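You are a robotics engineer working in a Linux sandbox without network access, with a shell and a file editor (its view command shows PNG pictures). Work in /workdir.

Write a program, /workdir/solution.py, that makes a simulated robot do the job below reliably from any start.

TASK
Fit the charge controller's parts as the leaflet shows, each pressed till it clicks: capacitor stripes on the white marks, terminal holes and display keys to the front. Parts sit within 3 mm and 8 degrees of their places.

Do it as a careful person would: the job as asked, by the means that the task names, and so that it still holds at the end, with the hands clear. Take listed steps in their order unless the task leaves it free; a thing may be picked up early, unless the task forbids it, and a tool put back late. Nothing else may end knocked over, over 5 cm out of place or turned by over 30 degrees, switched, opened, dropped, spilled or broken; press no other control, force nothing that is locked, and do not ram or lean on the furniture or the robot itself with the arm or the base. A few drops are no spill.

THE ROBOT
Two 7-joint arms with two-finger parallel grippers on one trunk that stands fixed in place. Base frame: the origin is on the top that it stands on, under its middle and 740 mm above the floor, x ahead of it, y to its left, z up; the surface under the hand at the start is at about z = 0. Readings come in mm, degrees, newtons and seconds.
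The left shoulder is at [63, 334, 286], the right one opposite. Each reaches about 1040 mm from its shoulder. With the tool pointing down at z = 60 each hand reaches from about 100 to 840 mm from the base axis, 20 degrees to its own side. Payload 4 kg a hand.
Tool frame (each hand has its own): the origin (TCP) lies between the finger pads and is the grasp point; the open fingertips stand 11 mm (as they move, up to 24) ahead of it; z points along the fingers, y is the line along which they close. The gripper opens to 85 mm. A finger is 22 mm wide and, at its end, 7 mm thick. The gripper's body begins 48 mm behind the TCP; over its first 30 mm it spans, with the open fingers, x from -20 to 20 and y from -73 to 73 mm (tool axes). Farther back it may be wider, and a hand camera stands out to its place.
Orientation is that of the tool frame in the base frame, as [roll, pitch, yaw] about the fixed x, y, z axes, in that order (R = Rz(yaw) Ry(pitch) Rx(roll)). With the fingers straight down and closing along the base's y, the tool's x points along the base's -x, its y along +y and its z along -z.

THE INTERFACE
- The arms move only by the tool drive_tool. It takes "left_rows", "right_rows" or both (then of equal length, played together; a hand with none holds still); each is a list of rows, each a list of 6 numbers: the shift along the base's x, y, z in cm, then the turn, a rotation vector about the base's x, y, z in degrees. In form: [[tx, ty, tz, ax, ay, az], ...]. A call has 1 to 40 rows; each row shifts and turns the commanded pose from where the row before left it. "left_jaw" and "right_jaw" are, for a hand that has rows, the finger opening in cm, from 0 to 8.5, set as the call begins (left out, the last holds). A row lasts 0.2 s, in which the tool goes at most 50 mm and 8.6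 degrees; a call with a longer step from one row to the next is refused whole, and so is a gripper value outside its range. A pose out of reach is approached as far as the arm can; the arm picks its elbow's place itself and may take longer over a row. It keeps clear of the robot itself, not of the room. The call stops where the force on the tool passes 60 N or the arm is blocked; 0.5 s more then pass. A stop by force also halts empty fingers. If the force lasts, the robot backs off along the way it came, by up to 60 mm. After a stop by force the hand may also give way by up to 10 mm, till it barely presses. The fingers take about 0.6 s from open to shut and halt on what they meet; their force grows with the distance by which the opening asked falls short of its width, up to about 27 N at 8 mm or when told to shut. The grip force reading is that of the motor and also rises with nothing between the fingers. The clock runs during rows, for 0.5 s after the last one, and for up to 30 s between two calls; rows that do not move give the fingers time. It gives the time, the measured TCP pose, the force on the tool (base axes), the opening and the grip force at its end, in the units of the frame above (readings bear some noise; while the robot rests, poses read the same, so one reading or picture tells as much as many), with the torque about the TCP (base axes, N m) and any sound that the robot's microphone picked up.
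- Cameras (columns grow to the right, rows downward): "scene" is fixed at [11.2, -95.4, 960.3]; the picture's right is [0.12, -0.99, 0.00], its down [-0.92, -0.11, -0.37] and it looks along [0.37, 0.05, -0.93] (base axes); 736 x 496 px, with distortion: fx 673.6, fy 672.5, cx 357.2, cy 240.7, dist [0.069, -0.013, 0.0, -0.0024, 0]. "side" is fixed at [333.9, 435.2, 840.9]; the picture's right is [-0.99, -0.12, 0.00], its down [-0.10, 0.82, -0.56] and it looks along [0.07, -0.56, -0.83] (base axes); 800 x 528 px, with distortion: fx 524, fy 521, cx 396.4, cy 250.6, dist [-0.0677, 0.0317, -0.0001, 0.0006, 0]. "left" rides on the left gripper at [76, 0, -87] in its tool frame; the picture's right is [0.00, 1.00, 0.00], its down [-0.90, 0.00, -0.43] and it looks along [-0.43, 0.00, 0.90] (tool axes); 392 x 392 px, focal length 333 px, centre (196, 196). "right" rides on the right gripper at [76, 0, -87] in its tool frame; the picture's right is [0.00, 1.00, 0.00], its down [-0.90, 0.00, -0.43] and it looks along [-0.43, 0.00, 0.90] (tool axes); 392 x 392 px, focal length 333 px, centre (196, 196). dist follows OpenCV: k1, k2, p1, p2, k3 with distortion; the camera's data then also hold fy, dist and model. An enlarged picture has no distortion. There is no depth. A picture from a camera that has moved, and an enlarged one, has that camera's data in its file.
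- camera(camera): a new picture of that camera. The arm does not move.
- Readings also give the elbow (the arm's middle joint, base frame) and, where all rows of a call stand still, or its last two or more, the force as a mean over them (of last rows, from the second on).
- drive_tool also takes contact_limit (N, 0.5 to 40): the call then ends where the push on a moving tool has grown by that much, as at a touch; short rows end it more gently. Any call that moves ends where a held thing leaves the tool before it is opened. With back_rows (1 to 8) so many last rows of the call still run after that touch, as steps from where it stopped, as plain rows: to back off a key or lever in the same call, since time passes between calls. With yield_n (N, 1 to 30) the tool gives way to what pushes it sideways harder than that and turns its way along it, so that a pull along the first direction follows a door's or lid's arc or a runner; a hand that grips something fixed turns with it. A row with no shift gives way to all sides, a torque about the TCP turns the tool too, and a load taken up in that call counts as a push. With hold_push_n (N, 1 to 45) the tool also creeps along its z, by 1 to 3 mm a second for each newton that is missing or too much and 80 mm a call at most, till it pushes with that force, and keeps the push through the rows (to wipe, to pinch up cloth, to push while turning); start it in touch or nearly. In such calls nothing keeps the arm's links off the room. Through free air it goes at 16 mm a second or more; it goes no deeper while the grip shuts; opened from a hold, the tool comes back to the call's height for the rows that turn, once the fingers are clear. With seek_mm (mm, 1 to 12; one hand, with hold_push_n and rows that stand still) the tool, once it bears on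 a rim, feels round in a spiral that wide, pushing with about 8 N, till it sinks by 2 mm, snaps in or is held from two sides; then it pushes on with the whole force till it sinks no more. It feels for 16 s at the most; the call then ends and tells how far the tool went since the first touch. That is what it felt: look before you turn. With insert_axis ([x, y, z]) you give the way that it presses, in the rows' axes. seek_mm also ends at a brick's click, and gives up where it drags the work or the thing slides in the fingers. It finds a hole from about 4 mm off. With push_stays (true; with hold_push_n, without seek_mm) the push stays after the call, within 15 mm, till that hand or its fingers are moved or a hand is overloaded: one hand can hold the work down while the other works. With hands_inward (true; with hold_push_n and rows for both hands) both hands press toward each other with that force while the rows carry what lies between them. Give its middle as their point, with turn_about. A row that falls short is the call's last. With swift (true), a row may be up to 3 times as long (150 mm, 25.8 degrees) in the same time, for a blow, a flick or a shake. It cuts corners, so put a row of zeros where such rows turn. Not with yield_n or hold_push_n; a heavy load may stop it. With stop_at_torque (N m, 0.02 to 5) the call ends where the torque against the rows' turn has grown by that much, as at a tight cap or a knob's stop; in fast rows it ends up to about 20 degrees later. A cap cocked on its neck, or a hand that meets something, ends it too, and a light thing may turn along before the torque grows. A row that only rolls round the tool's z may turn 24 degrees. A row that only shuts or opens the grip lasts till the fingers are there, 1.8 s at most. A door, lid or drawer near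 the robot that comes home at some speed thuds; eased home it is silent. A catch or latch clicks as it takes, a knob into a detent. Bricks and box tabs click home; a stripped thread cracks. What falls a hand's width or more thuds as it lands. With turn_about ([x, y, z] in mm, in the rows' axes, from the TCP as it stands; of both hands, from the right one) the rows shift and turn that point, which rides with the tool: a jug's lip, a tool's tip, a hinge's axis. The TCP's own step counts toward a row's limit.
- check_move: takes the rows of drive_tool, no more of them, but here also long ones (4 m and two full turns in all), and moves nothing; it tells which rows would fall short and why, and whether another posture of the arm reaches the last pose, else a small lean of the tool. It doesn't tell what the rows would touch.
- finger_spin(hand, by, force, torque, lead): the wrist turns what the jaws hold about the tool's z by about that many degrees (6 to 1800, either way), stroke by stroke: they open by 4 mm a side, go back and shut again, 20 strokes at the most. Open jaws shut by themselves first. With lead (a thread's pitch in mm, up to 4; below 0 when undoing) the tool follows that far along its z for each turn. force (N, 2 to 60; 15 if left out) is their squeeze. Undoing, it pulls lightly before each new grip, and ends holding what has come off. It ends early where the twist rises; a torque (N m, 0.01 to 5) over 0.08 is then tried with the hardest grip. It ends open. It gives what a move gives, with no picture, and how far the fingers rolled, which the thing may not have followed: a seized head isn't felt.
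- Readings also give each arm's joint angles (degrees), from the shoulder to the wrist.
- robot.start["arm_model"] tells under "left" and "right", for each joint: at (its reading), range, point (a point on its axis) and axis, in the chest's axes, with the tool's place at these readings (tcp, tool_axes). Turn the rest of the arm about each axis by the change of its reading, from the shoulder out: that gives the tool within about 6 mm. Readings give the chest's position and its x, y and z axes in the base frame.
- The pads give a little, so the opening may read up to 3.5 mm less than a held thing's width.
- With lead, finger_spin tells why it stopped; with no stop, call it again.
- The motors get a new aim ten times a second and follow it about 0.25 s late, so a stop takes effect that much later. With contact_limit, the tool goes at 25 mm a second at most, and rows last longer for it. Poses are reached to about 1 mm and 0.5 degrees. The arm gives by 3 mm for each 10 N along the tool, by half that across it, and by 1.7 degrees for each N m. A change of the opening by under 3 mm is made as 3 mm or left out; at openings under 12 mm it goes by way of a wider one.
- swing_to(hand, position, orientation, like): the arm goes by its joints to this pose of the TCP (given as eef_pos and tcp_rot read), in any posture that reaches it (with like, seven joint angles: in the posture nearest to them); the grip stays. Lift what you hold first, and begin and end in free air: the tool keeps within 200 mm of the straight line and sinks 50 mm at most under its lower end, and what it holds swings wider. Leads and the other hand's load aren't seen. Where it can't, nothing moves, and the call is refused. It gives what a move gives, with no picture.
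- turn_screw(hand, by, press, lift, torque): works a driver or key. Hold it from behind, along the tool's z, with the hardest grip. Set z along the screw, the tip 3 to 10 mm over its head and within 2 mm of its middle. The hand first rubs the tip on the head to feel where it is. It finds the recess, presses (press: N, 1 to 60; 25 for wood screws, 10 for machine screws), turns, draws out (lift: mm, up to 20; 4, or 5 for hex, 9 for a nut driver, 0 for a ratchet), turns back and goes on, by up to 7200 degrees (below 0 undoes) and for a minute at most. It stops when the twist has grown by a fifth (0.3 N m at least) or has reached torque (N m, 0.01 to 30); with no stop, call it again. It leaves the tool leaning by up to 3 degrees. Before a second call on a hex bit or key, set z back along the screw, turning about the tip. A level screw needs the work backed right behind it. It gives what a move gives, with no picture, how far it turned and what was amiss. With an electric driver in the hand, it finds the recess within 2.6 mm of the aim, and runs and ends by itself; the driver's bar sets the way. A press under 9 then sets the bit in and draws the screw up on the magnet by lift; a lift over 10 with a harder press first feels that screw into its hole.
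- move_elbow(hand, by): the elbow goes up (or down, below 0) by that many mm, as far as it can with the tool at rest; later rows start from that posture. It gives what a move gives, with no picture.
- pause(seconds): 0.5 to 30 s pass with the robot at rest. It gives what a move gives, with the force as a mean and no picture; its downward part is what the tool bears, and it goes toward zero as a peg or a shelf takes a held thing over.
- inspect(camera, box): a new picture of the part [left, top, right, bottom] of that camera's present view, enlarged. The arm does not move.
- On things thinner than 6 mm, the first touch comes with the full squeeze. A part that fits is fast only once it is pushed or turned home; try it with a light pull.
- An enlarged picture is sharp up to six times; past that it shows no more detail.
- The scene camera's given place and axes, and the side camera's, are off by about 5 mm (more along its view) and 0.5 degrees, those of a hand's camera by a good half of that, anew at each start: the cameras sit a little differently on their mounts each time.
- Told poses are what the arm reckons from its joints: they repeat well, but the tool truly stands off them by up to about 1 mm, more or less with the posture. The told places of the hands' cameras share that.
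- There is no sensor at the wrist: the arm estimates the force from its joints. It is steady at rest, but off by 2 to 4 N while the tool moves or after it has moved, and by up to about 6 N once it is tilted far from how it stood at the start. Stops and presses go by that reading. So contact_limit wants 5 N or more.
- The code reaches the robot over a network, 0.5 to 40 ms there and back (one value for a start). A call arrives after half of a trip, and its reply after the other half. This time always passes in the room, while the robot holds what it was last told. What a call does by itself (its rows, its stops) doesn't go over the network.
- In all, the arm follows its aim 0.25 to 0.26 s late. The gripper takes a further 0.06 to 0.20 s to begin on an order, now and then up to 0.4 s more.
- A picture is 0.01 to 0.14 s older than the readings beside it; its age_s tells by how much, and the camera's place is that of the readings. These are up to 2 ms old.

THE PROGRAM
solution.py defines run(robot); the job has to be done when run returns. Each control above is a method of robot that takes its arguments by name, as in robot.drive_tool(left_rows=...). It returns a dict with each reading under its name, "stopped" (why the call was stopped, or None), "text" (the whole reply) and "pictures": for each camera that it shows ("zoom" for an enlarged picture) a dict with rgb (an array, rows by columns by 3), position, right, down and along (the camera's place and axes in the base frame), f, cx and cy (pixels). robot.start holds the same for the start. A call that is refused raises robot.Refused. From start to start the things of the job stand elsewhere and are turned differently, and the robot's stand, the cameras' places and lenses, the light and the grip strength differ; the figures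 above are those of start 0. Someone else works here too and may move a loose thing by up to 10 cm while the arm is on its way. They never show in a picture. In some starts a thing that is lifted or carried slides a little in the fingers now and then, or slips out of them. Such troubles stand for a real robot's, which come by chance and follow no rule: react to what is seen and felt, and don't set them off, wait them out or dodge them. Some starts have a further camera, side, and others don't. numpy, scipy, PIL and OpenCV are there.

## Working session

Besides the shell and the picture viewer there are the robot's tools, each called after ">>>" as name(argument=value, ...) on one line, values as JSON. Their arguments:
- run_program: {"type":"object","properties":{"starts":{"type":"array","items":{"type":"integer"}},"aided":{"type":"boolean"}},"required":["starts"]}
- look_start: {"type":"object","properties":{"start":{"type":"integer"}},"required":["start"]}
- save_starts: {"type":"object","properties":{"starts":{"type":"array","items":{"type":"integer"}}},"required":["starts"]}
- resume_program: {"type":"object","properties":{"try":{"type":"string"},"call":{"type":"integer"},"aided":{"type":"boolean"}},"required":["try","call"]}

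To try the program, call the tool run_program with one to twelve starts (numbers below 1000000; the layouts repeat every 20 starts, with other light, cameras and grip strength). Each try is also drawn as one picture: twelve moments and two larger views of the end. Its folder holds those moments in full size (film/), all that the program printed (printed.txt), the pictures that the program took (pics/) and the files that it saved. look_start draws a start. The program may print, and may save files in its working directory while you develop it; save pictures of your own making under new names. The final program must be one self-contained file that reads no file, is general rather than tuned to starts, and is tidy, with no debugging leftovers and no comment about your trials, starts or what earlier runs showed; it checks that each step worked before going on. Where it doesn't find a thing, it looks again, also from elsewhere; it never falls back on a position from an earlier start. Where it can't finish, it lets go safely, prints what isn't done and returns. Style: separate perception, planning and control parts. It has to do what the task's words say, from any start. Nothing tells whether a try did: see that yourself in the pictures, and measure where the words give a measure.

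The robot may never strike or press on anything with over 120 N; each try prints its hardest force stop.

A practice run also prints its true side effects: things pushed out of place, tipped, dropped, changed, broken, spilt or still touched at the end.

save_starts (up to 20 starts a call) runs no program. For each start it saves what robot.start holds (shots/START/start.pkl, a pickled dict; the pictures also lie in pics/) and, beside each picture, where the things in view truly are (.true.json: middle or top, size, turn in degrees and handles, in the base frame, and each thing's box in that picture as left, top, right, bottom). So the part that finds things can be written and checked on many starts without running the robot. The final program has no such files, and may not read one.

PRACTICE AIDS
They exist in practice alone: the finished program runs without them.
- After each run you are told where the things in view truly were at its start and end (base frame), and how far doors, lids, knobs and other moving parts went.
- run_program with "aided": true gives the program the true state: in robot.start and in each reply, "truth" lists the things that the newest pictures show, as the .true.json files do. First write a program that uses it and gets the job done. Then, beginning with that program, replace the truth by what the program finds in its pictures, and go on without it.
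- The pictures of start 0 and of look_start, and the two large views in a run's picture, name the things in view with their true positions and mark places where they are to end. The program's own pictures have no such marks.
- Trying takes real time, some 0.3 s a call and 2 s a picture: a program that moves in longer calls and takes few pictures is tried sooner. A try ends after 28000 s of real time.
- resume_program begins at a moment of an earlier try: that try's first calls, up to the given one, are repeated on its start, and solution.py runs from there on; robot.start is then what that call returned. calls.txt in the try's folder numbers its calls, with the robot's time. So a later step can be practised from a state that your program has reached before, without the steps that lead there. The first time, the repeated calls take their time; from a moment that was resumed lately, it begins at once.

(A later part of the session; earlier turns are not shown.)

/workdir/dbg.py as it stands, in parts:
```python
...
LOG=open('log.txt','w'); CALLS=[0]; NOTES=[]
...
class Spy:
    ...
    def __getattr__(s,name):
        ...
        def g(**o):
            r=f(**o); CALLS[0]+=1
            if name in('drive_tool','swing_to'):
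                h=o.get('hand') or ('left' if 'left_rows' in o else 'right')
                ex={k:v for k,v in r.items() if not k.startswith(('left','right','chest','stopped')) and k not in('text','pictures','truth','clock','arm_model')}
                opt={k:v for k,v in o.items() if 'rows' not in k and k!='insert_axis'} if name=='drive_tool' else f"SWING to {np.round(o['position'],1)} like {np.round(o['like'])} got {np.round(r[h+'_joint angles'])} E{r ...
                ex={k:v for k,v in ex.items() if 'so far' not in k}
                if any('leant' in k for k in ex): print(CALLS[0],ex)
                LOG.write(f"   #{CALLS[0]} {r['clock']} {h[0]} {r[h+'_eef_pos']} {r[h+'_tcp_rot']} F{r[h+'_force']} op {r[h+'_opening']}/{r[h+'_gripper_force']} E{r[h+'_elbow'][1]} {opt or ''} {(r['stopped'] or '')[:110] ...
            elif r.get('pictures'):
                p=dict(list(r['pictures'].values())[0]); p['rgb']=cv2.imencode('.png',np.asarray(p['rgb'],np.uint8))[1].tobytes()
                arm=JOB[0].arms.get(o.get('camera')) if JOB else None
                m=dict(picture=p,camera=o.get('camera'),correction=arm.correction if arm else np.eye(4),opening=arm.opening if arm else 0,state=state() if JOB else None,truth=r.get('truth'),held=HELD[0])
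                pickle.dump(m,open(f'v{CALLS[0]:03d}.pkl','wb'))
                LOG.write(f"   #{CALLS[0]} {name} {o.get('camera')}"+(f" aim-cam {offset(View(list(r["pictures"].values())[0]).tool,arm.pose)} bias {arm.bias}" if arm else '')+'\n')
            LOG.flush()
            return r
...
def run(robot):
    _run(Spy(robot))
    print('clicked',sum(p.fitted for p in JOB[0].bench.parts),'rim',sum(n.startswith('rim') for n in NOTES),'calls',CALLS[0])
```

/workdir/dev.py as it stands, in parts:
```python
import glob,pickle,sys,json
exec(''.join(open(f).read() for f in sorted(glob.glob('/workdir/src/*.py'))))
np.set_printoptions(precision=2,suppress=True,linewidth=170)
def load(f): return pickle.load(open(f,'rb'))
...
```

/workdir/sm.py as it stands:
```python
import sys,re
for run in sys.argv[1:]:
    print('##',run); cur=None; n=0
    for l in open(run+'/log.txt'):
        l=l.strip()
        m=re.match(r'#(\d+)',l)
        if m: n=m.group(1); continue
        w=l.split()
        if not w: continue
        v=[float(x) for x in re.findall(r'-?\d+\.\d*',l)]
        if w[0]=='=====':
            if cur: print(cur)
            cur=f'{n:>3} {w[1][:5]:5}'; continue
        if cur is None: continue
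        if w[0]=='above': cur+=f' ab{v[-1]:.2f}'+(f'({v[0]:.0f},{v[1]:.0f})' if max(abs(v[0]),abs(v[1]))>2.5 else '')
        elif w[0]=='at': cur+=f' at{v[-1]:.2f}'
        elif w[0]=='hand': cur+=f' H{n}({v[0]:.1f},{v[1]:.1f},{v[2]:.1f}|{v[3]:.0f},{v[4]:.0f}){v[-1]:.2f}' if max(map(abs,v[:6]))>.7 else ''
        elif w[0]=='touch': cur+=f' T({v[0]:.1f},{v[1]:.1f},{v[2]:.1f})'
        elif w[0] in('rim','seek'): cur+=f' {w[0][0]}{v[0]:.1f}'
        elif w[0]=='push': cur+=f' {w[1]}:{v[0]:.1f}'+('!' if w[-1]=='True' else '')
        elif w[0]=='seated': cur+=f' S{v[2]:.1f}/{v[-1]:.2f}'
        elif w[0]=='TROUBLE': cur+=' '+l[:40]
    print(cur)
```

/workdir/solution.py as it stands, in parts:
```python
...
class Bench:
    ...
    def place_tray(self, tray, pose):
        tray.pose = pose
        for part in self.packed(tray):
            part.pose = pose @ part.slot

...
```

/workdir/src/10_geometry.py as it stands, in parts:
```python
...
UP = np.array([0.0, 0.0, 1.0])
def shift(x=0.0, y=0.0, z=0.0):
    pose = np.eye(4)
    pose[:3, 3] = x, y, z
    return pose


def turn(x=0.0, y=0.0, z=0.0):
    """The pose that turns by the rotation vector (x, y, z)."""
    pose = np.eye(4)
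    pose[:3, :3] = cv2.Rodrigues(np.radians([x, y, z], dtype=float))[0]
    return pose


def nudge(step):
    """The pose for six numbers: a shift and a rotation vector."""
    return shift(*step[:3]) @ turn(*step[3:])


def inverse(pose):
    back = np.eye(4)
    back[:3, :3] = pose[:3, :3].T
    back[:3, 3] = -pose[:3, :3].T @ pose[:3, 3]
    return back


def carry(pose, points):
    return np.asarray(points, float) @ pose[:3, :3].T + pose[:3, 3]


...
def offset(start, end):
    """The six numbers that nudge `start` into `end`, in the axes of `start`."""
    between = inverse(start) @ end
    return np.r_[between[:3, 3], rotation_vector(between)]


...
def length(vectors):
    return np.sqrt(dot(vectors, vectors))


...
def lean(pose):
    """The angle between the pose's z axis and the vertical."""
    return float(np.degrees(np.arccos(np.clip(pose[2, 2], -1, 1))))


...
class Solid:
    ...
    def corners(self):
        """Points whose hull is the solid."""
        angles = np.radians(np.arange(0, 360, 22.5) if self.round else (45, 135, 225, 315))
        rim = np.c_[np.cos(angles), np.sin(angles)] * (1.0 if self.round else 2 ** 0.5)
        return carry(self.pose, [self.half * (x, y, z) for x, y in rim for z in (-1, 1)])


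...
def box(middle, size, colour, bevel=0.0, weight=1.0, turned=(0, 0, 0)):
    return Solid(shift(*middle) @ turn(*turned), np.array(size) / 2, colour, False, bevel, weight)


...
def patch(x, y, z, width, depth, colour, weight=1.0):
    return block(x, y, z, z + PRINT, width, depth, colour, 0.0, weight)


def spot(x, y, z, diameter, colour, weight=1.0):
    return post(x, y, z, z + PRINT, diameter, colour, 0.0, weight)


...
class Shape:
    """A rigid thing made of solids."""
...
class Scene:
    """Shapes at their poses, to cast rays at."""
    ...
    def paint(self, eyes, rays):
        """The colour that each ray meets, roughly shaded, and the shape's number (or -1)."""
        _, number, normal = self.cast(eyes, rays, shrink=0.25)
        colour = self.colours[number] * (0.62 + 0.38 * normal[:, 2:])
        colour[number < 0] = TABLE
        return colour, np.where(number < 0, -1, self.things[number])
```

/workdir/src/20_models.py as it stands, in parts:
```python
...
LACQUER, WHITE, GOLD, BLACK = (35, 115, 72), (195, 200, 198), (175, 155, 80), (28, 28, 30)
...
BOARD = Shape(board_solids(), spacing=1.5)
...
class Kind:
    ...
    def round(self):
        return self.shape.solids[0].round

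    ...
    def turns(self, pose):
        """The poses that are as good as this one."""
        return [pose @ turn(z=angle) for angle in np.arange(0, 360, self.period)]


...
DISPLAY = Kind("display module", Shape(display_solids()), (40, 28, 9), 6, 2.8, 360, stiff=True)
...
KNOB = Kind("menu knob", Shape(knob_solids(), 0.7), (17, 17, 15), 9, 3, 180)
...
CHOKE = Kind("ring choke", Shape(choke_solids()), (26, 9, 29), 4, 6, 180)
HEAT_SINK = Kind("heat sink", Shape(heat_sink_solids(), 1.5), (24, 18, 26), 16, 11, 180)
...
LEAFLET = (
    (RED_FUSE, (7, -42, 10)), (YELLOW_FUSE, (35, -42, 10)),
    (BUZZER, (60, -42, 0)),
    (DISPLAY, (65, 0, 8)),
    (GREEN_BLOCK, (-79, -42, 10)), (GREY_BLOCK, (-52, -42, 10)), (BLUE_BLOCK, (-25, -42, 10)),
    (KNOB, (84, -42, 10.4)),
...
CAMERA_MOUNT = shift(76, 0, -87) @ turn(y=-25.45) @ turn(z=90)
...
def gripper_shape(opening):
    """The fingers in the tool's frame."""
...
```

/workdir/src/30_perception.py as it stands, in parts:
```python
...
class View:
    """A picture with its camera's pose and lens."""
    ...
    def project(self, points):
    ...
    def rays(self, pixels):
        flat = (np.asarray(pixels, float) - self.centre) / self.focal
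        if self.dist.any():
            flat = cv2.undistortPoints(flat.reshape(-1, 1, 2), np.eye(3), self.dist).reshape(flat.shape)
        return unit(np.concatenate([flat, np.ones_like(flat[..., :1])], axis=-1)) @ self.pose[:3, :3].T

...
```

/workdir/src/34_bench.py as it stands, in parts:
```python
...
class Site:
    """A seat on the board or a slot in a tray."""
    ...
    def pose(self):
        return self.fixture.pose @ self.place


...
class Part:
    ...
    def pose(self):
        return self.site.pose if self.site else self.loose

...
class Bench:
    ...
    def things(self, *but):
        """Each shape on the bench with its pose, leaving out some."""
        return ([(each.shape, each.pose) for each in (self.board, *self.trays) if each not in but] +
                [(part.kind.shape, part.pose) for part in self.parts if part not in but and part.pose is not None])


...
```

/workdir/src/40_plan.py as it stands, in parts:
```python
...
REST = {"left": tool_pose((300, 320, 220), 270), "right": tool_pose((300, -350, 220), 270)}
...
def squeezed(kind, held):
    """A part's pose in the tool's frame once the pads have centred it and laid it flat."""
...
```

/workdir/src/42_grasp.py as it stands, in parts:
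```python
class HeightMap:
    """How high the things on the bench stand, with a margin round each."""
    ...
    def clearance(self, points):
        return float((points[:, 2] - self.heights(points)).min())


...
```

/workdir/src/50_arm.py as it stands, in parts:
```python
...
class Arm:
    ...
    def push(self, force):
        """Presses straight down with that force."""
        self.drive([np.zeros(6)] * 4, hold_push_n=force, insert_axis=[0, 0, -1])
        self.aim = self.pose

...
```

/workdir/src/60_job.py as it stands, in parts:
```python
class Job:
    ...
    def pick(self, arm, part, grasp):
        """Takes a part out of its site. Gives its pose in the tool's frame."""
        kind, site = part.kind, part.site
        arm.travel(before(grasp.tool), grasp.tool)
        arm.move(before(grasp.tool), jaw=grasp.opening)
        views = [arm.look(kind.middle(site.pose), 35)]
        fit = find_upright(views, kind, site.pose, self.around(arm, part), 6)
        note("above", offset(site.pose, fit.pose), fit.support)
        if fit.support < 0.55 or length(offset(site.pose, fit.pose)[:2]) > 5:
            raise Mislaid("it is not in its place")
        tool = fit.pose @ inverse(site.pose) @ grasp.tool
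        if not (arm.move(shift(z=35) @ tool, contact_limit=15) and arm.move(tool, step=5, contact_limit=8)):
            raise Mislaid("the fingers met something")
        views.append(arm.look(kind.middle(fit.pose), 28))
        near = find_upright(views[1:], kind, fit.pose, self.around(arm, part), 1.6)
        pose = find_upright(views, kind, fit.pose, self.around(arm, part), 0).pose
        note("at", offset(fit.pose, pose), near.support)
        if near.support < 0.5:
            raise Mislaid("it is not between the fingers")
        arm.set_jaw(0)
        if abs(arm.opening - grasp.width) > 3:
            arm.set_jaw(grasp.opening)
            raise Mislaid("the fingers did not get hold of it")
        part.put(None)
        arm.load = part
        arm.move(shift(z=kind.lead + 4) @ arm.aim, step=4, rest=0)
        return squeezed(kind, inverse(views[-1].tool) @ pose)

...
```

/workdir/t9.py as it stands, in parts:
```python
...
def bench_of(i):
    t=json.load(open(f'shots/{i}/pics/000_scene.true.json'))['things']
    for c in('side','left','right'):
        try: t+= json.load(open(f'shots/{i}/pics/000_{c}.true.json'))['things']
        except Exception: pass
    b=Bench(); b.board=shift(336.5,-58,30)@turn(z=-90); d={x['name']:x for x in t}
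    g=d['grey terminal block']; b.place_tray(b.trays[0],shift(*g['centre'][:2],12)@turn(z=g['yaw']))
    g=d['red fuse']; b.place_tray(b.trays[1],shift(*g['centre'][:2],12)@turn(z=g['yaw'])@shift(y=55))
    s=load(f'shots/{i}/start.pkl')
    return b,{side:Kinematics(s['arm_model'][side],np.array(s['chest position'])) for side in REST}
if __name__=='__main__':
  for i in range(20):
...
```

```bash
cd /workdir && python3 - <<'EOF'
s=open('t9.py').read()
s=s.replace("b.board=shift(336.5,-58,30)@turn(z=-90)","b.board.pose=shift(336.5,-58,30)@turn(z=-90)").replace("b.place_tray(b.trays[0],shift(*g['centre'][:2],12)@turn(z=g['yaw']))","b.trays[0].pose=shift(*g['centre'][:2],12)@turn(z=g['yaw'])").replace("b.place_tray(b.trays[1],shift(*g['centre'][:2],12)@turn(z=g['yaw'])@shift(y=55))","b.trays[1].pose=shift(*g['centre'][:2],12)@turn(z=g['yaw'])@shift(y=55)")
s=s[:s.index("if __name__")]
open('t9.py','w').write(s)
EOF
cat > mock.py <<'EOF'
import os,sys
exec(open('/workdir/t9.py').read())
def painted_board():
    out=[]
    for s in BOARD.solids:
        if not s.stroke: out.append(s); continue
        x,y,z=s.pose[:3,3]; a,b=s.half[:2]
        if s.round and a>3: out+=[spot(x,y,.0,2*a+.7,WHITE),spot(x,y,.03,2*a-.7,LACQUER)]
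        elif not s.round: out+=[patch(x+i*a,y,0,.7,2*b,WHITE) for i in(1,-1)]+[patch(x,y+i*b,0,2*a,.7,WHITE) for i in(1,-1)]
    return Shape(out)
PB=painted_board()
class Mock:
    class Refused(Exception): pass
    def __init__(s,i,drop=None,done=0):
        s.start=load(f'/workdir/shots/{i}/start.pkl'); s.b,s.K=bench_of(i) if os.chdir('/workdir') is None else 0
        s.T={k:View(s.start['pictures'][k]).tool for k in REST}; s.bias={k:s.T[k][:3,3]-s.start[k+'_eef_pos'] for k in REST}
        s.q={k:np.array(s.start[k+'_joint angles']) for k in REST}; s.op={k:85. for k in REST}; s.hold={}; s.t=0; s.drop=drop or {}; s.heard=None
    def reply(s,stopped=None):
        for k,(p,h) in s.hold.items(): p.put(s.T[k]@h)
        r=dict(stopped=stopped,clock=s.t,text='',pictures={},heard=s.heard); s.heard=None; s.t+=1
        for k in REST: r.update({k+'_eef_pos':np.round(s.T[k][:3,3]-s.bias[k],1).tolist(),k+'_tcp_rot':np.round(Rotation.from_matrix(s.T[k][:3,:3]).as_euler('xyz',degrees=True),2).tolist(),k+'_opening':s.op[k],k+'_joint angles':s.q[k].tolist(),k+'_force':[0,0,0],k+'_gripper_force':0,k+'_elbow':[0,0,0]})
        return r
    def swing_to(s,hand,position,orientation,like):
        s.T[hand]=shift(*position+s.bias[hand]); s.T[hand][:3,:3]=Rotation.from_euler('xyz',orientation,degrees=True).as_matrix(); s.q[hand]=np.array(like)
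        if hand in s.hold and s.hold[hand][0].kind.name in s.drop:
            p,_=s.hold.pop(hand); p.put(s.drop.pop(p.kind.name)); s.op[hand]=0.; return s.reply('left')
        return s.reply()
    def site(s,p,P):
        for st in [Site(s.b.board,shift(*pl)) for k,pl in LEAFLET if k is p.kind]+[p.slot]:
            o=min((offset(t,P) for t in replace(p.kind,period=180).turns(st.pose)),key=lambda o:length(o[3:])); t=P@inverse(nudge(o))
            if length(o[:2])<1.2 and length(o[3:5])<5 and (abs(o[5])<10 or p.kind is KNOB) and o[2]<p.kind.lead: return Site(st.fixture,inverse(st.fixture.pose)@t),o[2]
        return None,0
    def drive_tool(s,**o):
        k='left' if 'left_rows' in o else 'right'; jaw=o.get(k+'_jaw')
        if jaw is not None:
            jaw*=10
            if k in s.hold and jaw>s.op[k]:
                p,h=s.hold.pop(k); P=s.T[k]@h; st,_=s.site(p,P)
                if st: p.site=st
                else:
                    R=max(rests(p.kind),key=lambda R:R[2,:3]@P[2,:3]); sw=np.degrees(np.cross(P[:3,:3]@R[2,:3],UP)); Q=turn(*sw)@P; Q[:3,3]=P[:3,3]; Q[2,3]=R[2,3]; p.put(Q); print('  mock: laid at',Q[:3,3],lean(Q),'from z',carry(P,p.kind.shape.corners)[:,2].min())
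            if k not in s.hold:
                for p in s.b.parts:
                    c=carry(inverse(s.T[k])@p.pose,np.concatenate(p.kind.shape.hulls[:1] if p.kind is not DISPLAY else p.kind.shape.hulls[1:2]) if p.kind not in(CHOKE,HEAT_SINK) else p.kind.shape.corners[(18 if p.kind is CHOKE else 0):])
                    if c[:,0].min()<11 and c[:,0].max()>-11 and c[:,2].min()<24 and np.abs(c[:,1]).max()<s.op[k]/2+1 and jaw<np.ptp(c[:,1]) and not p.fitted:
                        s.hold[k]=p,squeezed(p.kind,inverse(s.T[k])@p.pose); jaw=min(p.kind.size,key=lambda w:abs(w-np.ptp(c[:,1]))); break
                s.op[k]=float(jaw)
        for r in o[k+'_rows']:
            T=turn(*r[3:])@s.T[k]; T[:3,3]=s.T[k][:3,3]+np.array(r[:3])*10; s.T[k]=T
            if k in s.hold and o.get('contact_limit') and r[2]<0:
                p,h=s.hold[k]; st,z=s.site(p,T@h)
                if st and z<1: s.T[k]=shift(z=1-z)@T; return s.reply('touch')
                c=carry(T@h,p.kind.shape.corners); gap=HeightMap(s.b.things(p)).clearance(c)
                if not st and gap<0 and (gap<-3 or c[:,2].min()<5): return s.reply('touch')
        if k in s.hold and o.get('hold_push_n',0)>17:
            p,h=s.hold[k]; st,z=s.site(p,s.T[k]@h)
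            if st and st.fixture is s.b.board and z>.5: s.T[k]=shift(z=-z)@s.T[k]; s.heard='snap'; p.fitted=True
        elif o.get('hold_push_n',0)>17:
            for p in s.b.parts:
                if p.site and not p.fitted and p.site.fixture is s.b.board and length((p.pose[:3,3]-s.T[k][:3,3])[:2])<6: s.heard='snap'; p.fitted=True
        return s.reply()
    def camera(s,camera): return s.inspect(camera,None)
    def inspect(s,camera,box):
        p=dict(s.start['pictures'][camera]); h,w=p['rgb'].shape[:2]
        if camera in REST:
            C=s.T[camera]@CAMERA_MOUNT; p.update(position=C[:3,3],right=C[:3,0],down=C[:3,1],along=C[:3,2])
        if box: z=w/(box[2]-box[0]); p.update(f=p['f']*z,cx=(p['cx']-box[0])*z,cy=(p['cy']-box[1])*z)
        v=View(p); th=[(PB if a is BOARD else a,b) for a,b in s.b.things()]+([(gripper_shape(s.op[camera]),s.T[camera])] if camera in REST else [])
        px=np.stack(np.meshgrid(np.arange(w),np.arange(h)),-1).astype(float); im=np.zeros((h,w,3)); ends=[v.project(carry(b,a.corners)) for a,b in th]
        for y in range(0,h,98):
            for x in range(0,w,98):
                near=[t for t,e in zip(th,ends) if (e.max(0)>(x-9,y-9)).all() and (e.min(0)<(x+107,y+107)).all()] or th[1:2]; q=px[y:y+98,x:x+98]
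                im[y:y+98,x:x+98]=Scene(near).paint(v.eye,v.rays(q).reshape(-1,3))[0].reshape(q.shape[:2]+(3,))
        p['rgb']=np.clip(cv2.GaussianBlur(im,(0,0),.7)+np.random.randn(h,w,3)*1.5,0,255).astype(np.uint8)
        r=s.reply(); r['pictures']={camera:p}; return r
exec(open('/workdir/dbg.py').read())
if __name__=='__main__':
    m=Mock(int(sys.argv[1])); os.makedirs('/workdir/runs/mock',exist_ok=True); os.chdir('/workdir/runs/mock'); LOG=open('log.txt','w'); run(m)
    print([p.kind.name for p in m.b.parts if not p.fitted])
EOF
time python3 mock.py 5 2>&1 | tail -20; rm -f log.txt; python3 sm.py runs/mock | head -8; head -40 runs/mock/log.txt | grep -v "#"
```

```text
clicked 16 rim 0 calls 358
[]
## runs/mock
 28 red   ab1.00 at1.00 T(0.0,-0.0,0.8) 15:0.8 19:-0.2!
 47 yello ab1.00 at1.00 T(-0.0,0.0,0.3) 15:0.3 19:-0.7!
 68 buzze ab1.00 at1.00 T(-0.0,-0.1,0.9) 15:0.9 19:-0.1!
 89 displ ab1.00 at1.00 T(-0.0,0.1,0.9) 15:0.9 19:-0.1!
109 green ab1.00 at1.00 T(0.0,0.0,0.7) 15:0.7 19:-0.3!
130 grey  ab1.00 at0.99 T(0.0,-0.0,0.6) 15:0.6 19:-0.4!
150 blue  ab1.00 at1.00 T(-0.0,-0.0,0.8) 15:0.8 19:-0.2!
fixture board [12.03 -1.5  -0.09 -0.   -0.    0.03] 0.99
cal left [ 0.09 -0.17  0.07 -0.03 -0.02  0.03] [336.51 -57.98  29.92] -90.04 0.98
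fixture left tray [16.02 -3.65 -0.61 -0.01 -0.    0.48] 0.98
cal right [ 0.11 -0.09  0.03 -0.02 -0.02  0.08] [336.51 -57.99  29.98] -90.09 0.98
fixture right tray [10.07  1.62 -0.32 -0.01 -0.02 -0.53] 0.96
===== red fuse
above [ 0.1  -0.14 -0.05  0.    0.   -0.05] 1.00
real	0m38.175s
user	1m2.801s
sys	0m1.965s
```

```bash
cd /workdir && cat src/*.py dbg.py > solution.py
```

```text
(no output)
```

>>> run_program(starts=[5,27,28,29,30,31,32,33,34,35], aided=true)

```text
start 5: the program ran to its end; ended at 890 s after 498 calls; force stops 0; side effects: none; picture: runs/015_start5/film.png
truly, at the start (base frame, mm): red fuse middle [241.0, -295.0, 15.0], turned -89.0 degrees; yellow fuse middle [261.0, 199.0, 15.0], turned -91.0 degrees; buzzer middle [240.0, -245.0, 15.0], turned -89.0 degrees; display module middle [296.0, -344.0, 14.0], turned -89.0 degrees; green terminal block middle [260.0, 149.0, 15.0], turned 89.0 degrees; grey terminal block middle [316.0, 198.0, 15.0], turned -91.0 degrees; blue terminal block middle [262.0, 249.0, 15.0], turned -91.0 degrees; menu knob middle [241.0, -345.0, 20.0], turned -89.0 degrees; relay middle [317.0, 248.0, 21.0], turned -91.0 degrees; relay middle [315.0, 148.0, 21.0], turned 89.0 degrees; ring choke middle [295.0, -244.0, 24.0], turned -89.0 degrees; heat sink middle [351.0, -293.0, 25.0], turned -89.0 degrees; heat sink middle [351.0, -343.0, 25.0], turned -89.0 degrees; capacitor middle [372.0, 247.0, 25.0], turned -91.0 degrees; capacitor middle [371.0, 197.0, 25.0], turned 89.0 degrees; capacitor middle [350.0, -243.0, 25.0], turned -89.0 degrees
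truly, at the end (base frame, mm): red fuse middle [295.0, -65.0, 43.0], turned -90.0 degrees; yellow fuse middle [295.0, -94.0, 43.0], turned -90.0 degrees; buzzer middle [295.0, -118.0, 33.0], turned -90.0 degrees; display module middle [288.0, -342.0, 14.0], turned -90.0 degrees; green terminal block middle [295.0, 21.0, 43.0], turned -90.0 degrees; grey terminal block middle [295.0, -6.0, 43.0], turned -90.0 degrees; blue terminal block middle [295.0, -33.0, 43.0], turned -90.0 degrees; menu knob middle [232.0, -341.0, 20.0], turned -92.0 degrees; relay middle [337.0, 13.0, 39.0], turned -90.0 degrees; relay middle [337.0, -29.0, 39.0], turned -90.0 degrees; ring choke middle [337.0, -71.0, 42.0], turned -90.0 degrees; heat sink middle [345.0, -294.0, 25.0], turned -92.0 degrees; heat sink middle [344.0, -344.0, 25.0], turned -91.0 degrees; capacitor middle [377.0, 19.0, 43.0], turned -90.0 degrees; capacitor middle [408.0, 171.0, 11.0], turned 77.0 degrees; capacitor middle [377.0, -43.0, 43.0], turned -91.0 degrees
113 ['===== display module'] TROUBLE the fingers did not get hold of it
125 ['===== display module'] TROUBLE the fingers did not get hold of it
137 ['===== display module'] TROUBLE the fingers did not get hold of it
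149 ['===== display module'] TROUBLE the fingers did not get hold of it
161 ['===== display module'] TROUBLE the fingers did not get hold of it
231 ['===== menu knob'] TROUBLE it is not between the fingers
241 ['===== menu knob'] TROUBLE it is not between the fingers
251 ['===== menu knob'] TROUBLE it is not between the fingers
261 ['===== menu knob'] TROUBLE it is not between the fingers
271 ['===== menu knob'] TROUBLE it is not between the fingers
323 ['===== ring choke'] TROUBLE it is not between the fingers
353 ['===== heat sink'] TROUBLE it is not between the fingers
360 ['===== heat sink'] TROUBLE it is not in its place
369 ['===== heat sink'] TROUBLE it is not between the fingers
379 ['===== heat sink'] TROUBLE it is not between the fingers
386 ['===== heat sink'] TROUBLE it is not in its place
392 ['===== heat sink'] TROUBLE it is not in its place
398 ['===== heat sink'] TROUBLE it is not in its place
404 ['===== heat sink'] TROUBLE it is not in its place
410 ['===== heat sink'] TROUBLE it is not in its place
416 ['===== heat sink'] TROUBLE it is not in its place
450 ['===== capacitor'] TROUBLE it slipped out of the fingers
463 ['===== capacitor'] TROUBLE it is not between the fingers
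473 ['===== capacitor'] TROUBLE it is not between the fingers
clicked 11 rim 7 calls 498

start 27: the program ran to its end; ended at 945 s after 516 calls; force stops 0; side effects: none; picture: runs/015_start27/film.png
truly, at the start (base frame, mm): red fuse middle [282.0, -303.0, 15.0], turned -124.0 degrees; yellow fuse middle [332.0, 160.0, 15.0], turned -51.0 degrees; buzzer middle [309.0, -261.0, 15.0], turned -124.0 degrees; display module middle [300.0, -375.0, 14.0], turned -124.0 degrees; green terminal block middle [363.0, 121.0, 15.0], turned 129.0 degrees; grey terminal block middle [375.0, 194.0, 15.0], turned -51.0 degrees; blue terminal block middle [301.0, 199.0, 15.0], turned -51.0 degrees; menu knob middle [254.0, -345.0, 20.0], turned -124.0 degrees; relay middle [344.0, 233.0, 21.0], turned -51.0 degrees; relay middle [406.0, 155.0, 21.0], turned 129.0 degrees; ring choke middle [355.0, -292.0, 24.0], turned -124.0 degrees; heat sink middle [373.0, -364.0, 25.0], turned -124.0 degrees; heat sink middle [345.0, -406.0, 25.0], turned -124.0 degrees; capacitor middle [387.0, 267.0, 25.0], turned -51.0 degrees; capacitor middle [418.0, 228.0, 25.0], turned 129.0 degrees; capacitor middle [401.0, -322.0, 25.0], turned -124.0 degrees
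truly, at the end (base frame, mm): red fuse middle [295.0, -65.0, 43.0], turned -90.0 degrees; yellow fuse middle [295.0, -94.0, 43.0], turned -90.0 degrees; buzzer middle [295.0, -118.0, 33.0], turned -90.0 degrees; display module middle [296.0, -370.0, 14.0], turned -126.0 degrees; green terminal block middle [295.0, 21.0, 43.0], turned -90.0 degrees; grey terminal block middle [295.0, -6.0, 43.0], turned -90.0 degrees; blue terminal block middle [295.0, -33.0, 43.0], turned -90.0 degrees; menu knob middle [295.0, -142.0, 48.0], turned -90.0 degrees; relay middle [337.0, 13.0, 39.0], turned -90.0 degrees; relay middle [316.0, -33.0, 37.0], turned -89.0 degrees; ring choke middle [337.0, -71.0, 42.0], turned -90.0 degrees; heat sink middle [377.0, -85.0, 43.0], turned -90.0 degrees; heat sink middle [377.0, -127.0, 43.0], turned -90.0 degrees; capacitor middle [377.0, 19.0, 43.0], turned -90.0 degrees; capacitor middle [377.0, -12.0, 44.0], turned -87.0 degrees; capacitor middle [377.0, -43.0, 44.0], turned -89.0 degrees
119 ['===== display module'] TROUBLE the fingers did not get hold of it
131 ['===== display module'] TROUBLE the fingers did not get hold of it
143 ['===== display module'] TROUBLE the fingers did not get hold of it
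155 ['===== display module'] TROUBLE the fingers did not get hold of it
167 ['===== display module'] TROUBLE the fingers did not get hold of it
442 ['===== capacitor'] TROUBLE it does not go into its seat
507 ['===== capacitor'] TROUBLE it does not go into its seat
clicked 13 rim 15 calls 516

start 28: the program ran to its end; ended at 684 s after 397 calls; force stops 0; side effects: none; picture: runs/015_start28/film.png
truly, at the start (base frame, mm): red fuse middle [260.0, -310.0, 15.0], turned -104.0 degrees; yellow fuse middle [312.0, 169.0, 15.0], turned -84.0 degrees; buzzer middle [272.0, -262.0, 15.0], turned -104.0 degrees; display module middle [302.0, -372.0, 14.0], turned -104.0 degrees; green terminal block middle [317.0, 120.0, 15.0], turned 96.0 degrees; grey terminal block middle [367.0, 175.0, 15.0], turned -84.0 degrees; blue terminal block middle [308.0, 219.0, 15.0], turned -84.0 degrees; menu knob middle [248.0, -359.0, 20.0], turned -104.0 degrees; relay middle [362.0, 224.0, 21.0], turned -84.0 degrees; relay middle [372.0, 125.0, 21.0], turned 96.0 degrees; ring choke middle [325.0, -275.0, 24.0], turned -104.0 degrees; heat sink middle [367.0, -336.0, 25.0], turned -104.0 degrees; heat sink middle [355.0, -385.0, 25.0], turned -104.0 degrees; capacitor middle [417.0, 230.0, 25.0], turned -84.0 degrees; capacitor middle [422.0, 180.0, 25.0], turned 96.0 degrees; capacitor middle [379.0, -288.0, 25.0], turned -104.0 degrees
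truly, at the end (base frame, mm): red fuse middle [295.0, -65.0, 43.0], turned -90.0 degrees; yellow fuse middle [295.0, -94.0, 43.0], turned -90.0 degrees; buzzer middle [295.0, -118.0, 33.0], turned -90.0 degrees; display module middle [291.0, -368.0, 14.0], turned -107.0 degrees; green terminal block middle [295.0, 21.0, 43.0], turned -90.0 degrees; grey terminal block middle [295.0, -6.0, 43.0], turned -90.0 degrees; blue terminal block middle [295.0, -33.0, 43.0], turned -90.0 degrees; menu knob middle [295.0, -142.0, 48.0], turned -89.0 degrees; relay middle [337.0, 13.0, 39.0], turned -90.0 degrees; relay middle [337.0, -29.0, 39.0], turned -90.0 degrees; ring choke middle [337.0, -71.0, 42.0], turned -90.0 degrees; heat sink middle [377.0, -85.0, 43.0], turned -90.0 degrees; heat sink middle [377.0, -127.0, 43.0], turned -90.0 degrees; capacitor middle [377.0, 19.0, 43.0], turned -90.0 degrees; capacitor middle [377.0, -12.0, 43.0], turned -90.0 degrees; capacitor middle [377.0, -43.0, 43.0], turned -90.0 degrees
101 ['===== display module'] TROUBLE the fingers did not get hold of it
113 ['===== display module'] TROUBLE the fingers did not get hold of it
125 ['===== display module'] TROUBLE the fingers did not get hold of it
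137 ['===== display module'] TROUBLE the fingers did not get hold of it
149 ['===== display module'] TROUBLE the fingers did not get hold of it
clicked 15 rim 5 calls 397

start 29: the program ran to its end; ended at 745 s after 384 calls; force stops 0; side effects: none; picture: runs/015_start29/film.png
truly, at the start (base frame, mm): red fuse middle [276.0, -321.0, 15.0], turned -75.0 degrees; yellow fuse middle [328.0, 203.0, 15.0], turned -85.0 degrees; buzzer middle [263.0, -273.0, 15.0], turned -75.0 degrees; display module middle [341.0, -356.0, 14.0], turned -75.0 degrees; green terminal block middle [332.0, 153.0, 15.0], turned 95.0 degrees; grey terminal block middle [383.0, 208.0, 15.0], turned -85.0 degrees; blue terminal block middle [324.0, 253.0, 15.0], turned -85.0 degrees; menu knob middle [288.0, -370.0, 20.0], turned -75.0 degrees; relay middle [378.0, 258.0, 21.0], turned -85.0 degrees; relay middle [387.0, 158.0, 21.0], turned 95.0 degrees; ring choke middle [316.0, -259.0, 24.0], turned -75.0 degrees; heat sink middle [382.0, -294.0, 25.0], turned -75.0 degrees; heat sink middle [395.0, -342.0, 25.0], turned -75.0 degrees; capacitor middle [433.0, 262.0, 25.0], turned -85.0 degrees; capacitor middle [438.0, 212.0, 25.0], turned 95.0 degrees; capacitor middle [370.0, -245.0, 25.0], turned -75.0 degrees
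truly, at the end (base frame, mm): red fuse middle [295.0, -65.0, 43.0], turned -90.0 degrees; yellow fuse middle [328.0, 203.0, 15.0], turned -85.0 degrees; buzzer middle [295.0, -118.0, 33.0], turned -91.0 degrees; display module middle [335.0, -357.0, 14.0], turned -77.0 degrees; green terminal block middle [295.0, 21.0, 43.0], turned -90.0 degrees; grey terminal block middle [295.0, -6.0, 43.0], turned -90.0 degrees; blue terminal block middle [295.0, -33.0, 43.0], turned -90.0 degrees; menu knob middle [279.0, -285.0, 20.0], turned -124.0 degrees; relay middle [337.0, 13.0, 39.0], turned -90.0 degrees; relay middle [337.0, -29.0, 39.0], turned -90.0 degrees; ring choke middle [337.0, -71.0, 42.0], turned -90.0 degrees; heat sink middle [377.0, -85.0, 43.0], turned 90.0 degrees; heat sink middle [377.0, -127.0, 43.0], turned 90.0 degrees; capacitor middle [377.0, 19.0, 43.0], turned -90.0 degrees; capacitor middle [377.0, -12.0, 43.0], turned -90.0 degrees; capacitor middle [377.0, -43.0, 43.0], turned -90.0 degrees
58 ['===== yellow fuse'] TROUBLE it slipped out of the fingers
93 ['===== display module'] TROUBLE the fingers did not get hold of it
105 ['===== display module'] TROUBLE the fingers did not get hold of it
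117 ['===== display module'] TROUBLE the fingers did not get hold of it
129 ['===== display module'] TROUBLE the fingers did not get hold of it
141 ['===== display module'] TROUBLE the fingers did not get hold of it
215 ['===== menu knob'] TROUBLE it slipped out of the fingers
clicked 13 rim 2 calls 384

start 30: the program ran to its end; ended at 729 s after 395 calls; force stops 0; side effects: none; picture: runs/015_start30/film.png
truly, at the start (base frame, mm): red fuse middle [308.0, -316.0, 15.0], turned -101.0 degrees; yellow fuse middle [178.0, 126.0, 15.0], turned -53.0 degrees; buzzer middle [317.0, -267.0, 15.0], turned -101.0 degrees; display module middle [353.0, -376.0, 14.0], turned -101.0 degrees; green terminal block middle [209.0, 87.0, 15.0], turned 127.0 degrees; grey terminal block middle [222.0, 160.0, 15.0], turned -53.0 degrees; blue terminal block middle [148.0, 166.0, 15.0], turned -53.0 degrees; menu knob middle [299.0, -365.0, 20.0], turned -101.0 degrees; relay middle [192.0, 199.0, 21.0], turned -53.0 degrees; relay middle [252.0, 120.0, 21.0], turned 127.0 degrees; ring choke middle [371.0, -277.0, 24.0], turned -101.0 degrees; heat sink middle [416.0, -337.0, 25.0], turned -101.0 degrees; heat sink middle [407.0, -386.0, 25.0], turned -101.0 degrees; capacitor middle [235.0, 233.0, 25.0], turned -53.0 degrees; capacitor middle [266.0, 193.0, 25.0], turned 127.0 degrees; capacitor middle [426.0, -288.0, 25.0], turned -101.0 degrees
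truly, at the end (base frame, mm): red fuse middle [228.0, -84.0, 3.0], turned -100.0 degrees; yellow fuse middle [295.0, -94.0, 43.0], turned -90.0 degrees; buzzer middle [295.0, -118.0, 33.0], turned -90.0 degrees; display module middle [349.0, -375.0, 14.0], turned -102.0 degrees; green terminal block middle [295.0, 20.0, 43.0], turned -90.0 degrees; grey terminal block middle [295.0, -7.0, 43.0], turned -90.0 degrees; blue terminal block middle [295.0, -33.0, 43.0], turned -90.0 degrees; menu knob middle [295.0, -143.0, 48.0], turned -91.0 degrees; relay middle [337.0, 12.0, 39.0], turned -90.0 degrees; relay middle [337.0, -30.0, 39.0], turned -90.0 degrees; ring choke middle [337.0, -72.0, 42.0], turned -90.0 degrees; heat sink middle [377.0, -85.0, 43.0], turned -90.0 degrees; heat sink middle [377.0, -127.0, 43.0], turned -90.0 degrees; capacitor middle [377.0, 18.0, 43.0], turned -90.0 degrees; capacitor middle [377.0, -13.0, 43.0], turned -90.0 degrees; capacitor middle [377.0, -43.0, 43.0], turned -90.0 degrees
38 ['===== red fuse'] TROUBLE it slipped out of the fingers
96 ['===== display module'] TROUBLE the fingers did not get hold of it
108 ['===== display module'] TROUBLE the fingers did not get hold of it
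120 ['===== display module'] TROUBLE the fingers did not get hold of it
132 ['===== display module'] TROUBLE the fingers did not get hold of it
144 ['===== display module'] TROUBLE the fingers did not get hold of it
clicked 14 rim 3 calls 395

start 31: the program ran to its end; ended at 825 s after 488 calls; force stops 0; side effects: none; picture: runs/015_start31/film.png
truly, at the start (base frame, mm): red fuse middle [243.0, -298.0, 15.0], turned -86.0 degrees; yellow fuse middle [279.0, 194.0, 15.0], turned -105.0 degrees; buzzer middle [240.0, -248.0, 15.0], turned -86.0 degrees; display module middle [301.0, -344.0, 14.0], turned -86.0 degrees; green terminal block middle [266.0, 146.0, 15.0], turned 75.0 degrees; grey terminal block middle [332.0, 179.0, 15.0], turned -105.0 degrees; blue terminal block middle [293.0, 242.0, 15.0], turned -105.0 degrees; menu knob middle [246.0, -348.0, 20.0], turned -86.0 degrees; relay middle [346.0, 228.0, 21.0], turned -105.0 degrees; relay middle [319.0, 131.0, 21.0], turned 75.0 degrees; ring choke middle [295.0, -245.0, 24.0], turned -86.0 degrees; heat sink middle [353.0, -291.0, 25.0], turned -86.0 degrees; heat sink middle [356.0, -341.0, 25.0], turned -86.0 degrees; capacitor middle [399.0, 213.0, 25.0], turned -105.0 degrees; capacitor middle [385.0, 165.0, 25.0], turned 75.0 degrees; capacitor middle [350.0, -241.0, 25.0], turned -86.0 degrees
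truly, at the end (base frame, mm): red fuse middle [295.0, -65.0, 43.0], turned -90.0 degrees; yellow fuse middle [295.0, -94.0, 43.0], turned -90.0 degrees; buzzer middle [295.0, -118.0, 33.0], turned -92.0 degrees; display module middle [290.0, -346.0, 14.0], turned -90.0 degrees; green terminal block middle [295.0, 21.0, 43.0], turned -90.0 degrees; grey terminal block middle [295.0, -6.0, 43.0], turned -90.0 degrees; blue terminal block middle [295.0, -33.0, 43.0], turned -90.0 degrees; menu knob middle [295.0, -142.0, 48.0], turned -91.0 degrees; relay middle [337.0, 13.0, 39.0], turned -90.0 degrees; relay middle [337.0, -29.0, 39.0], turned -90.0 degrees; ring choke middle [337.0, -75.0, 47.0], turned -90.0 degrees; heat sink middle [377.0, -85.0, 43.0], turned -90.0 degrees; heat sink middle [377.0, -127.0, 43.0], turned 90.0 degrees; capacitor middle [377.0, 19.0, 43.0], turned -90.0 degrees; capacitor middle [377.0, -12.0, 43.0], turned -91.0 degrees; capacitor middle [377.0, -43.0, 43.0], turned -90.0 degrees
107 ['===== display module'] TROUBLE the fingers did not get hold of it
119 ['===== display module'] TROUBLE the fingers did not get hold of it
131 ['===== display module'] TROUBLE the fingers did not get hold of it
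143 ['===== display module'] TROUBLE the fingers did not get hold of it
155 ['===== display module'] TROUBLE the fingers did not get hold of it
359 ['===== ring choke'] TROUBLE it does not go into its seat
clicked 14 rim 11 calls 488

start 32: the program ran to its end; ended at 756 s after 441 calls; force stops 0; side effects: none; picture: runs/015_start32/film.png
truly, at the start (base frame, mm): red fuse middle [344.0, -292.0, 15.0], turned -120.0 degrees; yellow fuse middle [347.0, 190.0, 15.0], turned -75.0 degrees; buzzer middle [369.0, -249.0, 15.0], turned -120.0 degrees; display module middle [367.0, -363.0, 14.0], turned -120.0 degrees; green terminal block middle [361.0, 142.0, 15.0], turned 105.0 degrees; grey terminal block middle [401.0, 205.0, 15.0], turned -75.0 degrees; blue terminal block middle [334.0, 238.0, 15.0], turned -75.0 degrees; menu knob middle [319.0, -335.0, 20.0], turned -120.0 degrees; relay middle [387.0, 253.0, 21.0], turned -75.0 degrees; relay middle [414.0, 156.0, 21.0], turned 105.0 degrees; ring choke middle [416.0, -276.0, 24.0], turned -120.0 degrees; heat sink middle [439.0, -347.0, 25.0], turned -120.0 degrees; heat sink middle [415.0, -390.0, 25.0], turned -120.0 degrees; capacitor middle [440.0, 267.0, 25.0], turned -75.0 degrees; capacitor middle [454.0, 219.0, 25.0], turned 105.0 degrees; capacitor middle [464.0, -303.0, 25.0], turned -120.0 degrees
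truly, at the end (base frame, mm): red fuse middle [295.0, -65.0, 43.0], turned -90.0 degrees; yellow fuse middle [295.0, -94.0, 43.0], turned -90.0 degrees; buzzer middle [295.0, -118.0, 33.0], turned -90.0 degrees; display module middle [333.0, -129.0, 40.0], turned -90.0 degrees; green terminal block middle [295.0, 21.0, 43.0], turned -90.0 degrees; grey terminal block middle [325.0, 109.0, 7.0], turned -77.0 degrees; blue terminal block middle [295.0, -33.0, 43.0], turned -90.0 degrees; menu knob middle [295.0, -142.0, 48.0], turned -90.0 degrees; relay middle [337.0, 13.0, 39.0], turned -90.0 degrees; relay middle [337.0, -29.0, 39.0], turned -90.0 degrees; ring choke middle [337.0, -71.0, 42.0], turned -90.0 degrees; heat sink middle [377.0, -85.0, 43.0], turned -90.0 degrees; heat sink middle [377.0, -127.0, 43.0], turned -90.0 degrees; capacitor middle [377.0, 19.0, 43.0], turned -90.0 degrees; capacitor middle [377.0, -12.0, 43.0], turned -90.0 degrees; capacitor middle [377.0, -43.0, 43.0], turned -90.0 degrees
103 ['===== display module'] TROUBLE the fingers did not get hold of it
115 ['===== display module'] TROUBLE the fingers did not get hold of it
193 ['===== display module'] TROUBLE it does not go into its seat
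229 ['===== grey terminal block'] TROUBLE it slipped out of the fingers
clicked 14 rim 29 calls 441

start 33: the program ran to its end; ended at 670 s after 399 calls; force stops 0; side effects: none; picture: runs/015_start33/film.png
truly, at the start (base frame, mm): red fuse middle [237.0, -277.0, 15.0], turned -129.0 degrees; yellow fuse middle [210.0, 147.0, 15.0], turned -83.0 degrees; buzzer middle [269.0, -238.0, 15.0], turned -129.0 degrees; display module middle [248.0, -350.0, 14.0], turned -129.0 degrees; green terminal block middle [216.0, 98.0, 15.0], turned 97.0 degrees; grey terminal block middle [264.0, 154.0, 15.0], turned -83.0 degrees; blue terminal block middle [203.0, 197.0, 15.0], turned -83.0 degrees; menu knob middle [206.0, -315.0, 20.0], turned -129.0 degrees; relay middle [258.0, 204.0, 21.0], turned -83.0 degrees; relay middle [270.0, 105.0, 21.0], turned 97.0 degrees; ring choke middle [312.0, -273.0, 24.0], turned -129.0 degrees; heat sink middle [322.0, -346.0, 25.0], turned -129.0 degrees; heat sink middle [291.0, -385.0, 25.0], turned -129.0 degrees; capacitor middle [312.0, 211.0, 25.0], turned -83.0 degrees; capacitor middle [319.0, 161.0, 25.0], turned 97.0 degrees; capacitor middle [354.0, -307.0, 25.0], turned -129.0 degrees
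truly, at the end (base frame, mm): red fuse middle [295.0, -65.0, 43.0], turned -90.0 degrees; yellow fuse middle [295.0, -94.0, 43.0], turned -90.0 degrees; buzzer middle [295.0, -118.0, 33.0], turned -90.0 degrees; display module middle [242.0, -342.0, 14.0], turned -131.0 degrees; green terminal block middle [295.0, 21.0, 43.0], turned -90.0 degrees; grey terminal block middle [295.0, -6.0, 43.0], turned -90.0 degrees; blue terminal block middle [295.0, -33.0, 43.0], turned -90.0 degrees; menu knob middle [295.0, -142.0, 48.0], turned -92.0 degrees; relay middle [337.0, 13.0, 39.0], turned -90.0 degrees; relay middle [337.0, -29.0, 39.0], turned -90.0 degrees; ring choke middle [337.0, -71.0, 42.0], turned -90.0 degrees; heat sink middle [377.0, -85.0, 43.0], turned -90.0 degrees; heat sink middle [377.0, -127.0, 43.0], turned -90.0 degrees; capacitor middle [377.0, 19.0, 43.0], turned -91.0 degrees; capacitor middle [377.0, -12.0, 43.0], turned -90.0 degrees; capacitor middle [377.0, -43.0, 43.0], turned -90.0 degrees
102 ['===== display module'] TROUBLE the fingers did not get hold of it
114 ['===== display module'] TROUBLE the fingers did not get hold of it
126 ['===== display module'] TROUBLE the fingers did not get hold of it
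138 ['===== display module'] TROUBLE the fingers did not get hold of it
150 ['===== display module'] TROUBLE the fingers did not get hold of it
clicked 15 rim 4 calls 399

start 34: the program ran to its end; ended at 850 s after 515 calls; force stops 0; side effects: none; picture: runs/015_start34/film.png
truly, at the start (base frame, mm): red fuse middle [244.0, -304.0, 15.0], turned -88.0 degrees; yellow fuse middle [246.0, 169.0, 15.0], turned -54.0 degrees; buzzer middle [243.0, -254.0, 15.0], turned -88.0 degrees; display module middle [301.0, -352.0, 14.0], turned -88.0 degrees; green terminal block middle [275.0, 128.0, 15.0], turned 126.0 degrees; grey terminal block middle [290.0, 201.0, 15.0], turned -54.0 degrees; blue terminal block middle [216.0, 209.0, 15.0], turned -54.0 degrees; menu knob middle [246.0, -354.0, 20.0], turned -88.0 degrees; relay middle [261.0, 241.0, 21.0], turned -54.0 degrees; relay middle [320.0, 160.0, 21.0], turned 126.0 degrees; ring choke middle [297.0, -252.0, 24.0], turned -88.0 degrees; heat sink middle [354.0, -300.0, 25.0], turned -88.0 degrees; heat sink middle [356.0, -350.0, 25.0], turned -88.0 degrees; capacitor middle [305.0, 274.0, 25.0], turned -54.0 degrees; capacitor middle [335.0, 233.0, 25.0], turned 126.0 degrees; capacitor middle [352.0, -250.0, 25.0], turned -88.0 degrees
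truly, at the end (base frame, mm): red fuse middle [295.0, -65.0, 43.0], turned -90.0 degrees; yellow fuse middle [295.0, -94.0, 43.0], turned -90.0 degrees; buzzer middle [295.0, -118.0, 33.0], turned -90.0 degrees; display module middle [295.0, -353.0, 14.0], turned -89.0 degrees; green terminal block middle [295.0, 21.0, 43.0], turned -90.0 degrees; grey terminal block middle [295.0, -6.0, 43.0], turned -90.0 degrees; blue terminal block middle [295.0, -33.0, 43.0], turned -90.0 degrees; menu knob middle [241.0, -353.0, 20.0], turned -90.0 degrees; relay middle [337.0, 13.0, 39.0], turned -90.0 degrees; relay middle [322.0, -32.0, 37.0], turned -82.0 degrees; ring choke middle [355.0, -76.0, 36.0], turned -90.0 degrees; heat sink middle [350.0, -302.0, 25.0], turned -90.0 degrees; heat sink middle [351.0, -351.0, 25.0], turned -89.0 degrees; capacitor middle [377.0, 19.0, 43.0], turned -90.0 degrees; capacitor middle [408.0, 4.0, 17.0], turned -39.0 degrees; capacitor middle [350.0, -252.0, 25.0], turned -90.0 degrees
102 ['===== display module'] TROUBLE the fingers did not get hold of it
114 ['===== display module'] TROUBLE the fingers did not get hold of it
126 ['===== display module'] TROUBLE the fingers did not get hold of it
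133 ['===== display module'] TROUBLE it is not in its place
139 ['===== display module'] TROUBLE it is not in its place
204 ['===== menu knob'] TROUBLE it is not in its place
210 ['===== menu knob'] TROUBLE it is not in its place
216 ['===== menu knob'] TROUBLE it is not in its place
222 ['===== menu knob'] TROUBLE it is not in its place
228 ['===== menu knob'] TROUBLE it is not in its place
331 ['===== ring choke'] TROUBLE it does not go into its seat
341 ['===== heat sink'] TROUBLE it is not in its place
347 ['===== heat sink'] TROUBLE it is not in its place
353 ['===== heat sink'] TROUBLE it is not in its place
359 ['===== heat sink'] TROUBLE it is not in its place
365 ['===== heat sink'] TROUBLE it is not in its place
371 ['===== heat sink'] TROUBLE it is not in its place
377 ['===== heat sink'] TROUBLE it is not in its place
383 ['===== heat sink'] TROUBLE it is not in its place
389 ['===== heat sink'] TROUBLE it is not in its place
395 ['===== heat sink'] TROUBLE it is not in its place
476 ['===== capacitor'] TROUBLE it does not go into its seat
486 ['===== capacitor'] TROUBLE it is not in its place
492 ['===== capacitor'] TROUBLE it is not in its place
498 ['===== capacitor'] TROUBLE it is not in its place
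504 ['===== capacitor'] TROUBLE it is not in its place
510 ['===== capacitor'] TROUBLE it is not in its place
clicked 9 rim 21 calls 515

start 35: the program ran to its end; ended at 787 s after 418 calls; force stops 0; side effects: none; picture: runs/015_start35/film.png
truly, at the start (base frame, mm): red fuse middle [203.0, -312.0, 15.0], turned -90.0 degrees; yellow fuse middle [203.0, 149.0, 15.0], turned -59.0 degrees; buzzer middle [202.0, -262.0, 15.0], turned -90.0 degrees; display module middle [258.0, -362.0, 14.0], turned -90.0 degrees; green terminal block middle [229.0, 106.0, 15.0], turned 121.0 degrees; grey terminal block middle [250.0, 177.0, 15.0], turned -59.0 degrees; blue terminal block middle [177.0, 191.0, 15.0], turned -59.0 degrees; menu knob middle [203.0, -362.0, 20.0], turned -90.0 degrees; relay middle [224.0, 220.0, 21.0], turned -59.0 degrees; relay middle [276.0, 134.0, 21.0], turned 121.0 degrees; ring choke middle [257.0, -262.0, 24.0], turned -90.0 degrees; heat sink middle [313.0, -311.0, 25.0], turned -90.0 degrees; heat sink middle [313.0, -361.0, 25.0], turned -90.0 degrees; capacitor middle [272.0, 248.0, 25.0], turned -59.0 degrees; capacitor middle [297.0, 205.0, 25.0], turned 121.0 degrees; capacitor middle [312.0, -261.0, 25.0], turned -90.0 degrees
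truly, at the end (base frame, mm): red fuse middle [295.0, -65.0, 43.0], turned -90.0 degrees; yellow fuse middle [295.0, -94.0, 43.0], turned -90.0 degrees; buzzer middle [295.0, -118.0, 33.0], turned -90.0 degrees; display module middle [250.0, -360.0, 14.0], turned -91.0 degrees; green terminal block middle [295.0, 21.0, 43.0], turned -90.0 degrees; grey terminal block middle [295.0, -7.0, 43.0], turned -90.0 degrees; blue terminal block middle [295.0, -33.0, 43.0], turned -90.0 degrees; menu knob middle [295.0, -143.0, 48.0], turned -90.0 degrees; relay middle [337.0, 12.0, 39.0], turned -90.0 degrees; relay middle [337.0, -30.0, 39.0], turned -90.0 degrees; ring choke middle [337.0, -71.0, 42.0], turned -90.0 degrees; heat sink middle [377.0, -86.0, 43.0], turned -90.0 degrees; heat sink middle [377.0, -127.0, 43.0], turned 90.0 degrees; capacitor middle [377.0, 18.0, 43.0], turned -90.0 degrees; capacitor middle [377.0, -13.0, 43.0], turned -90.0 degrees; capacitor middle [377.0, -43.0, 43.0], turned -90.0 degrees
110 ['===== display module'] TROUBLE the fingers did not get hold of it
122 ['===== display module'] TROUBLE the fingers did not get hold of it
134 ['===== display module'] TROUBLE the fingers did not get hold of it
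146 ['===== display module'] TROUBLE the fingers did not get hold of it
158 ['===== display module'] TROUBLE the fingers did not get hold of it
231 ['===== menu knob'] REFUSED [  32.7   20.4   40.9  136.4   -4.6   51.3 -152.9] [ 14.25  34.52 -26.11 106.41   5.13  65.15 152.98]
231 ['===== menu knob'] REFUSED [  32.7   20.4   40.9  136.4   -4.6   51.3 -152.9] [ 23.48  27.46   7.4  121.41   0.26  58.22   0.04]
232 ['===== menu knob'] REFUSED [ 25.5  20.4  20.7 127.5   0.1  59.1 -79. ] [ 14.25  34.52 -26.11 106.41   5.13  65.15 152.98]
clicked 15 rim 8 calls 415
```

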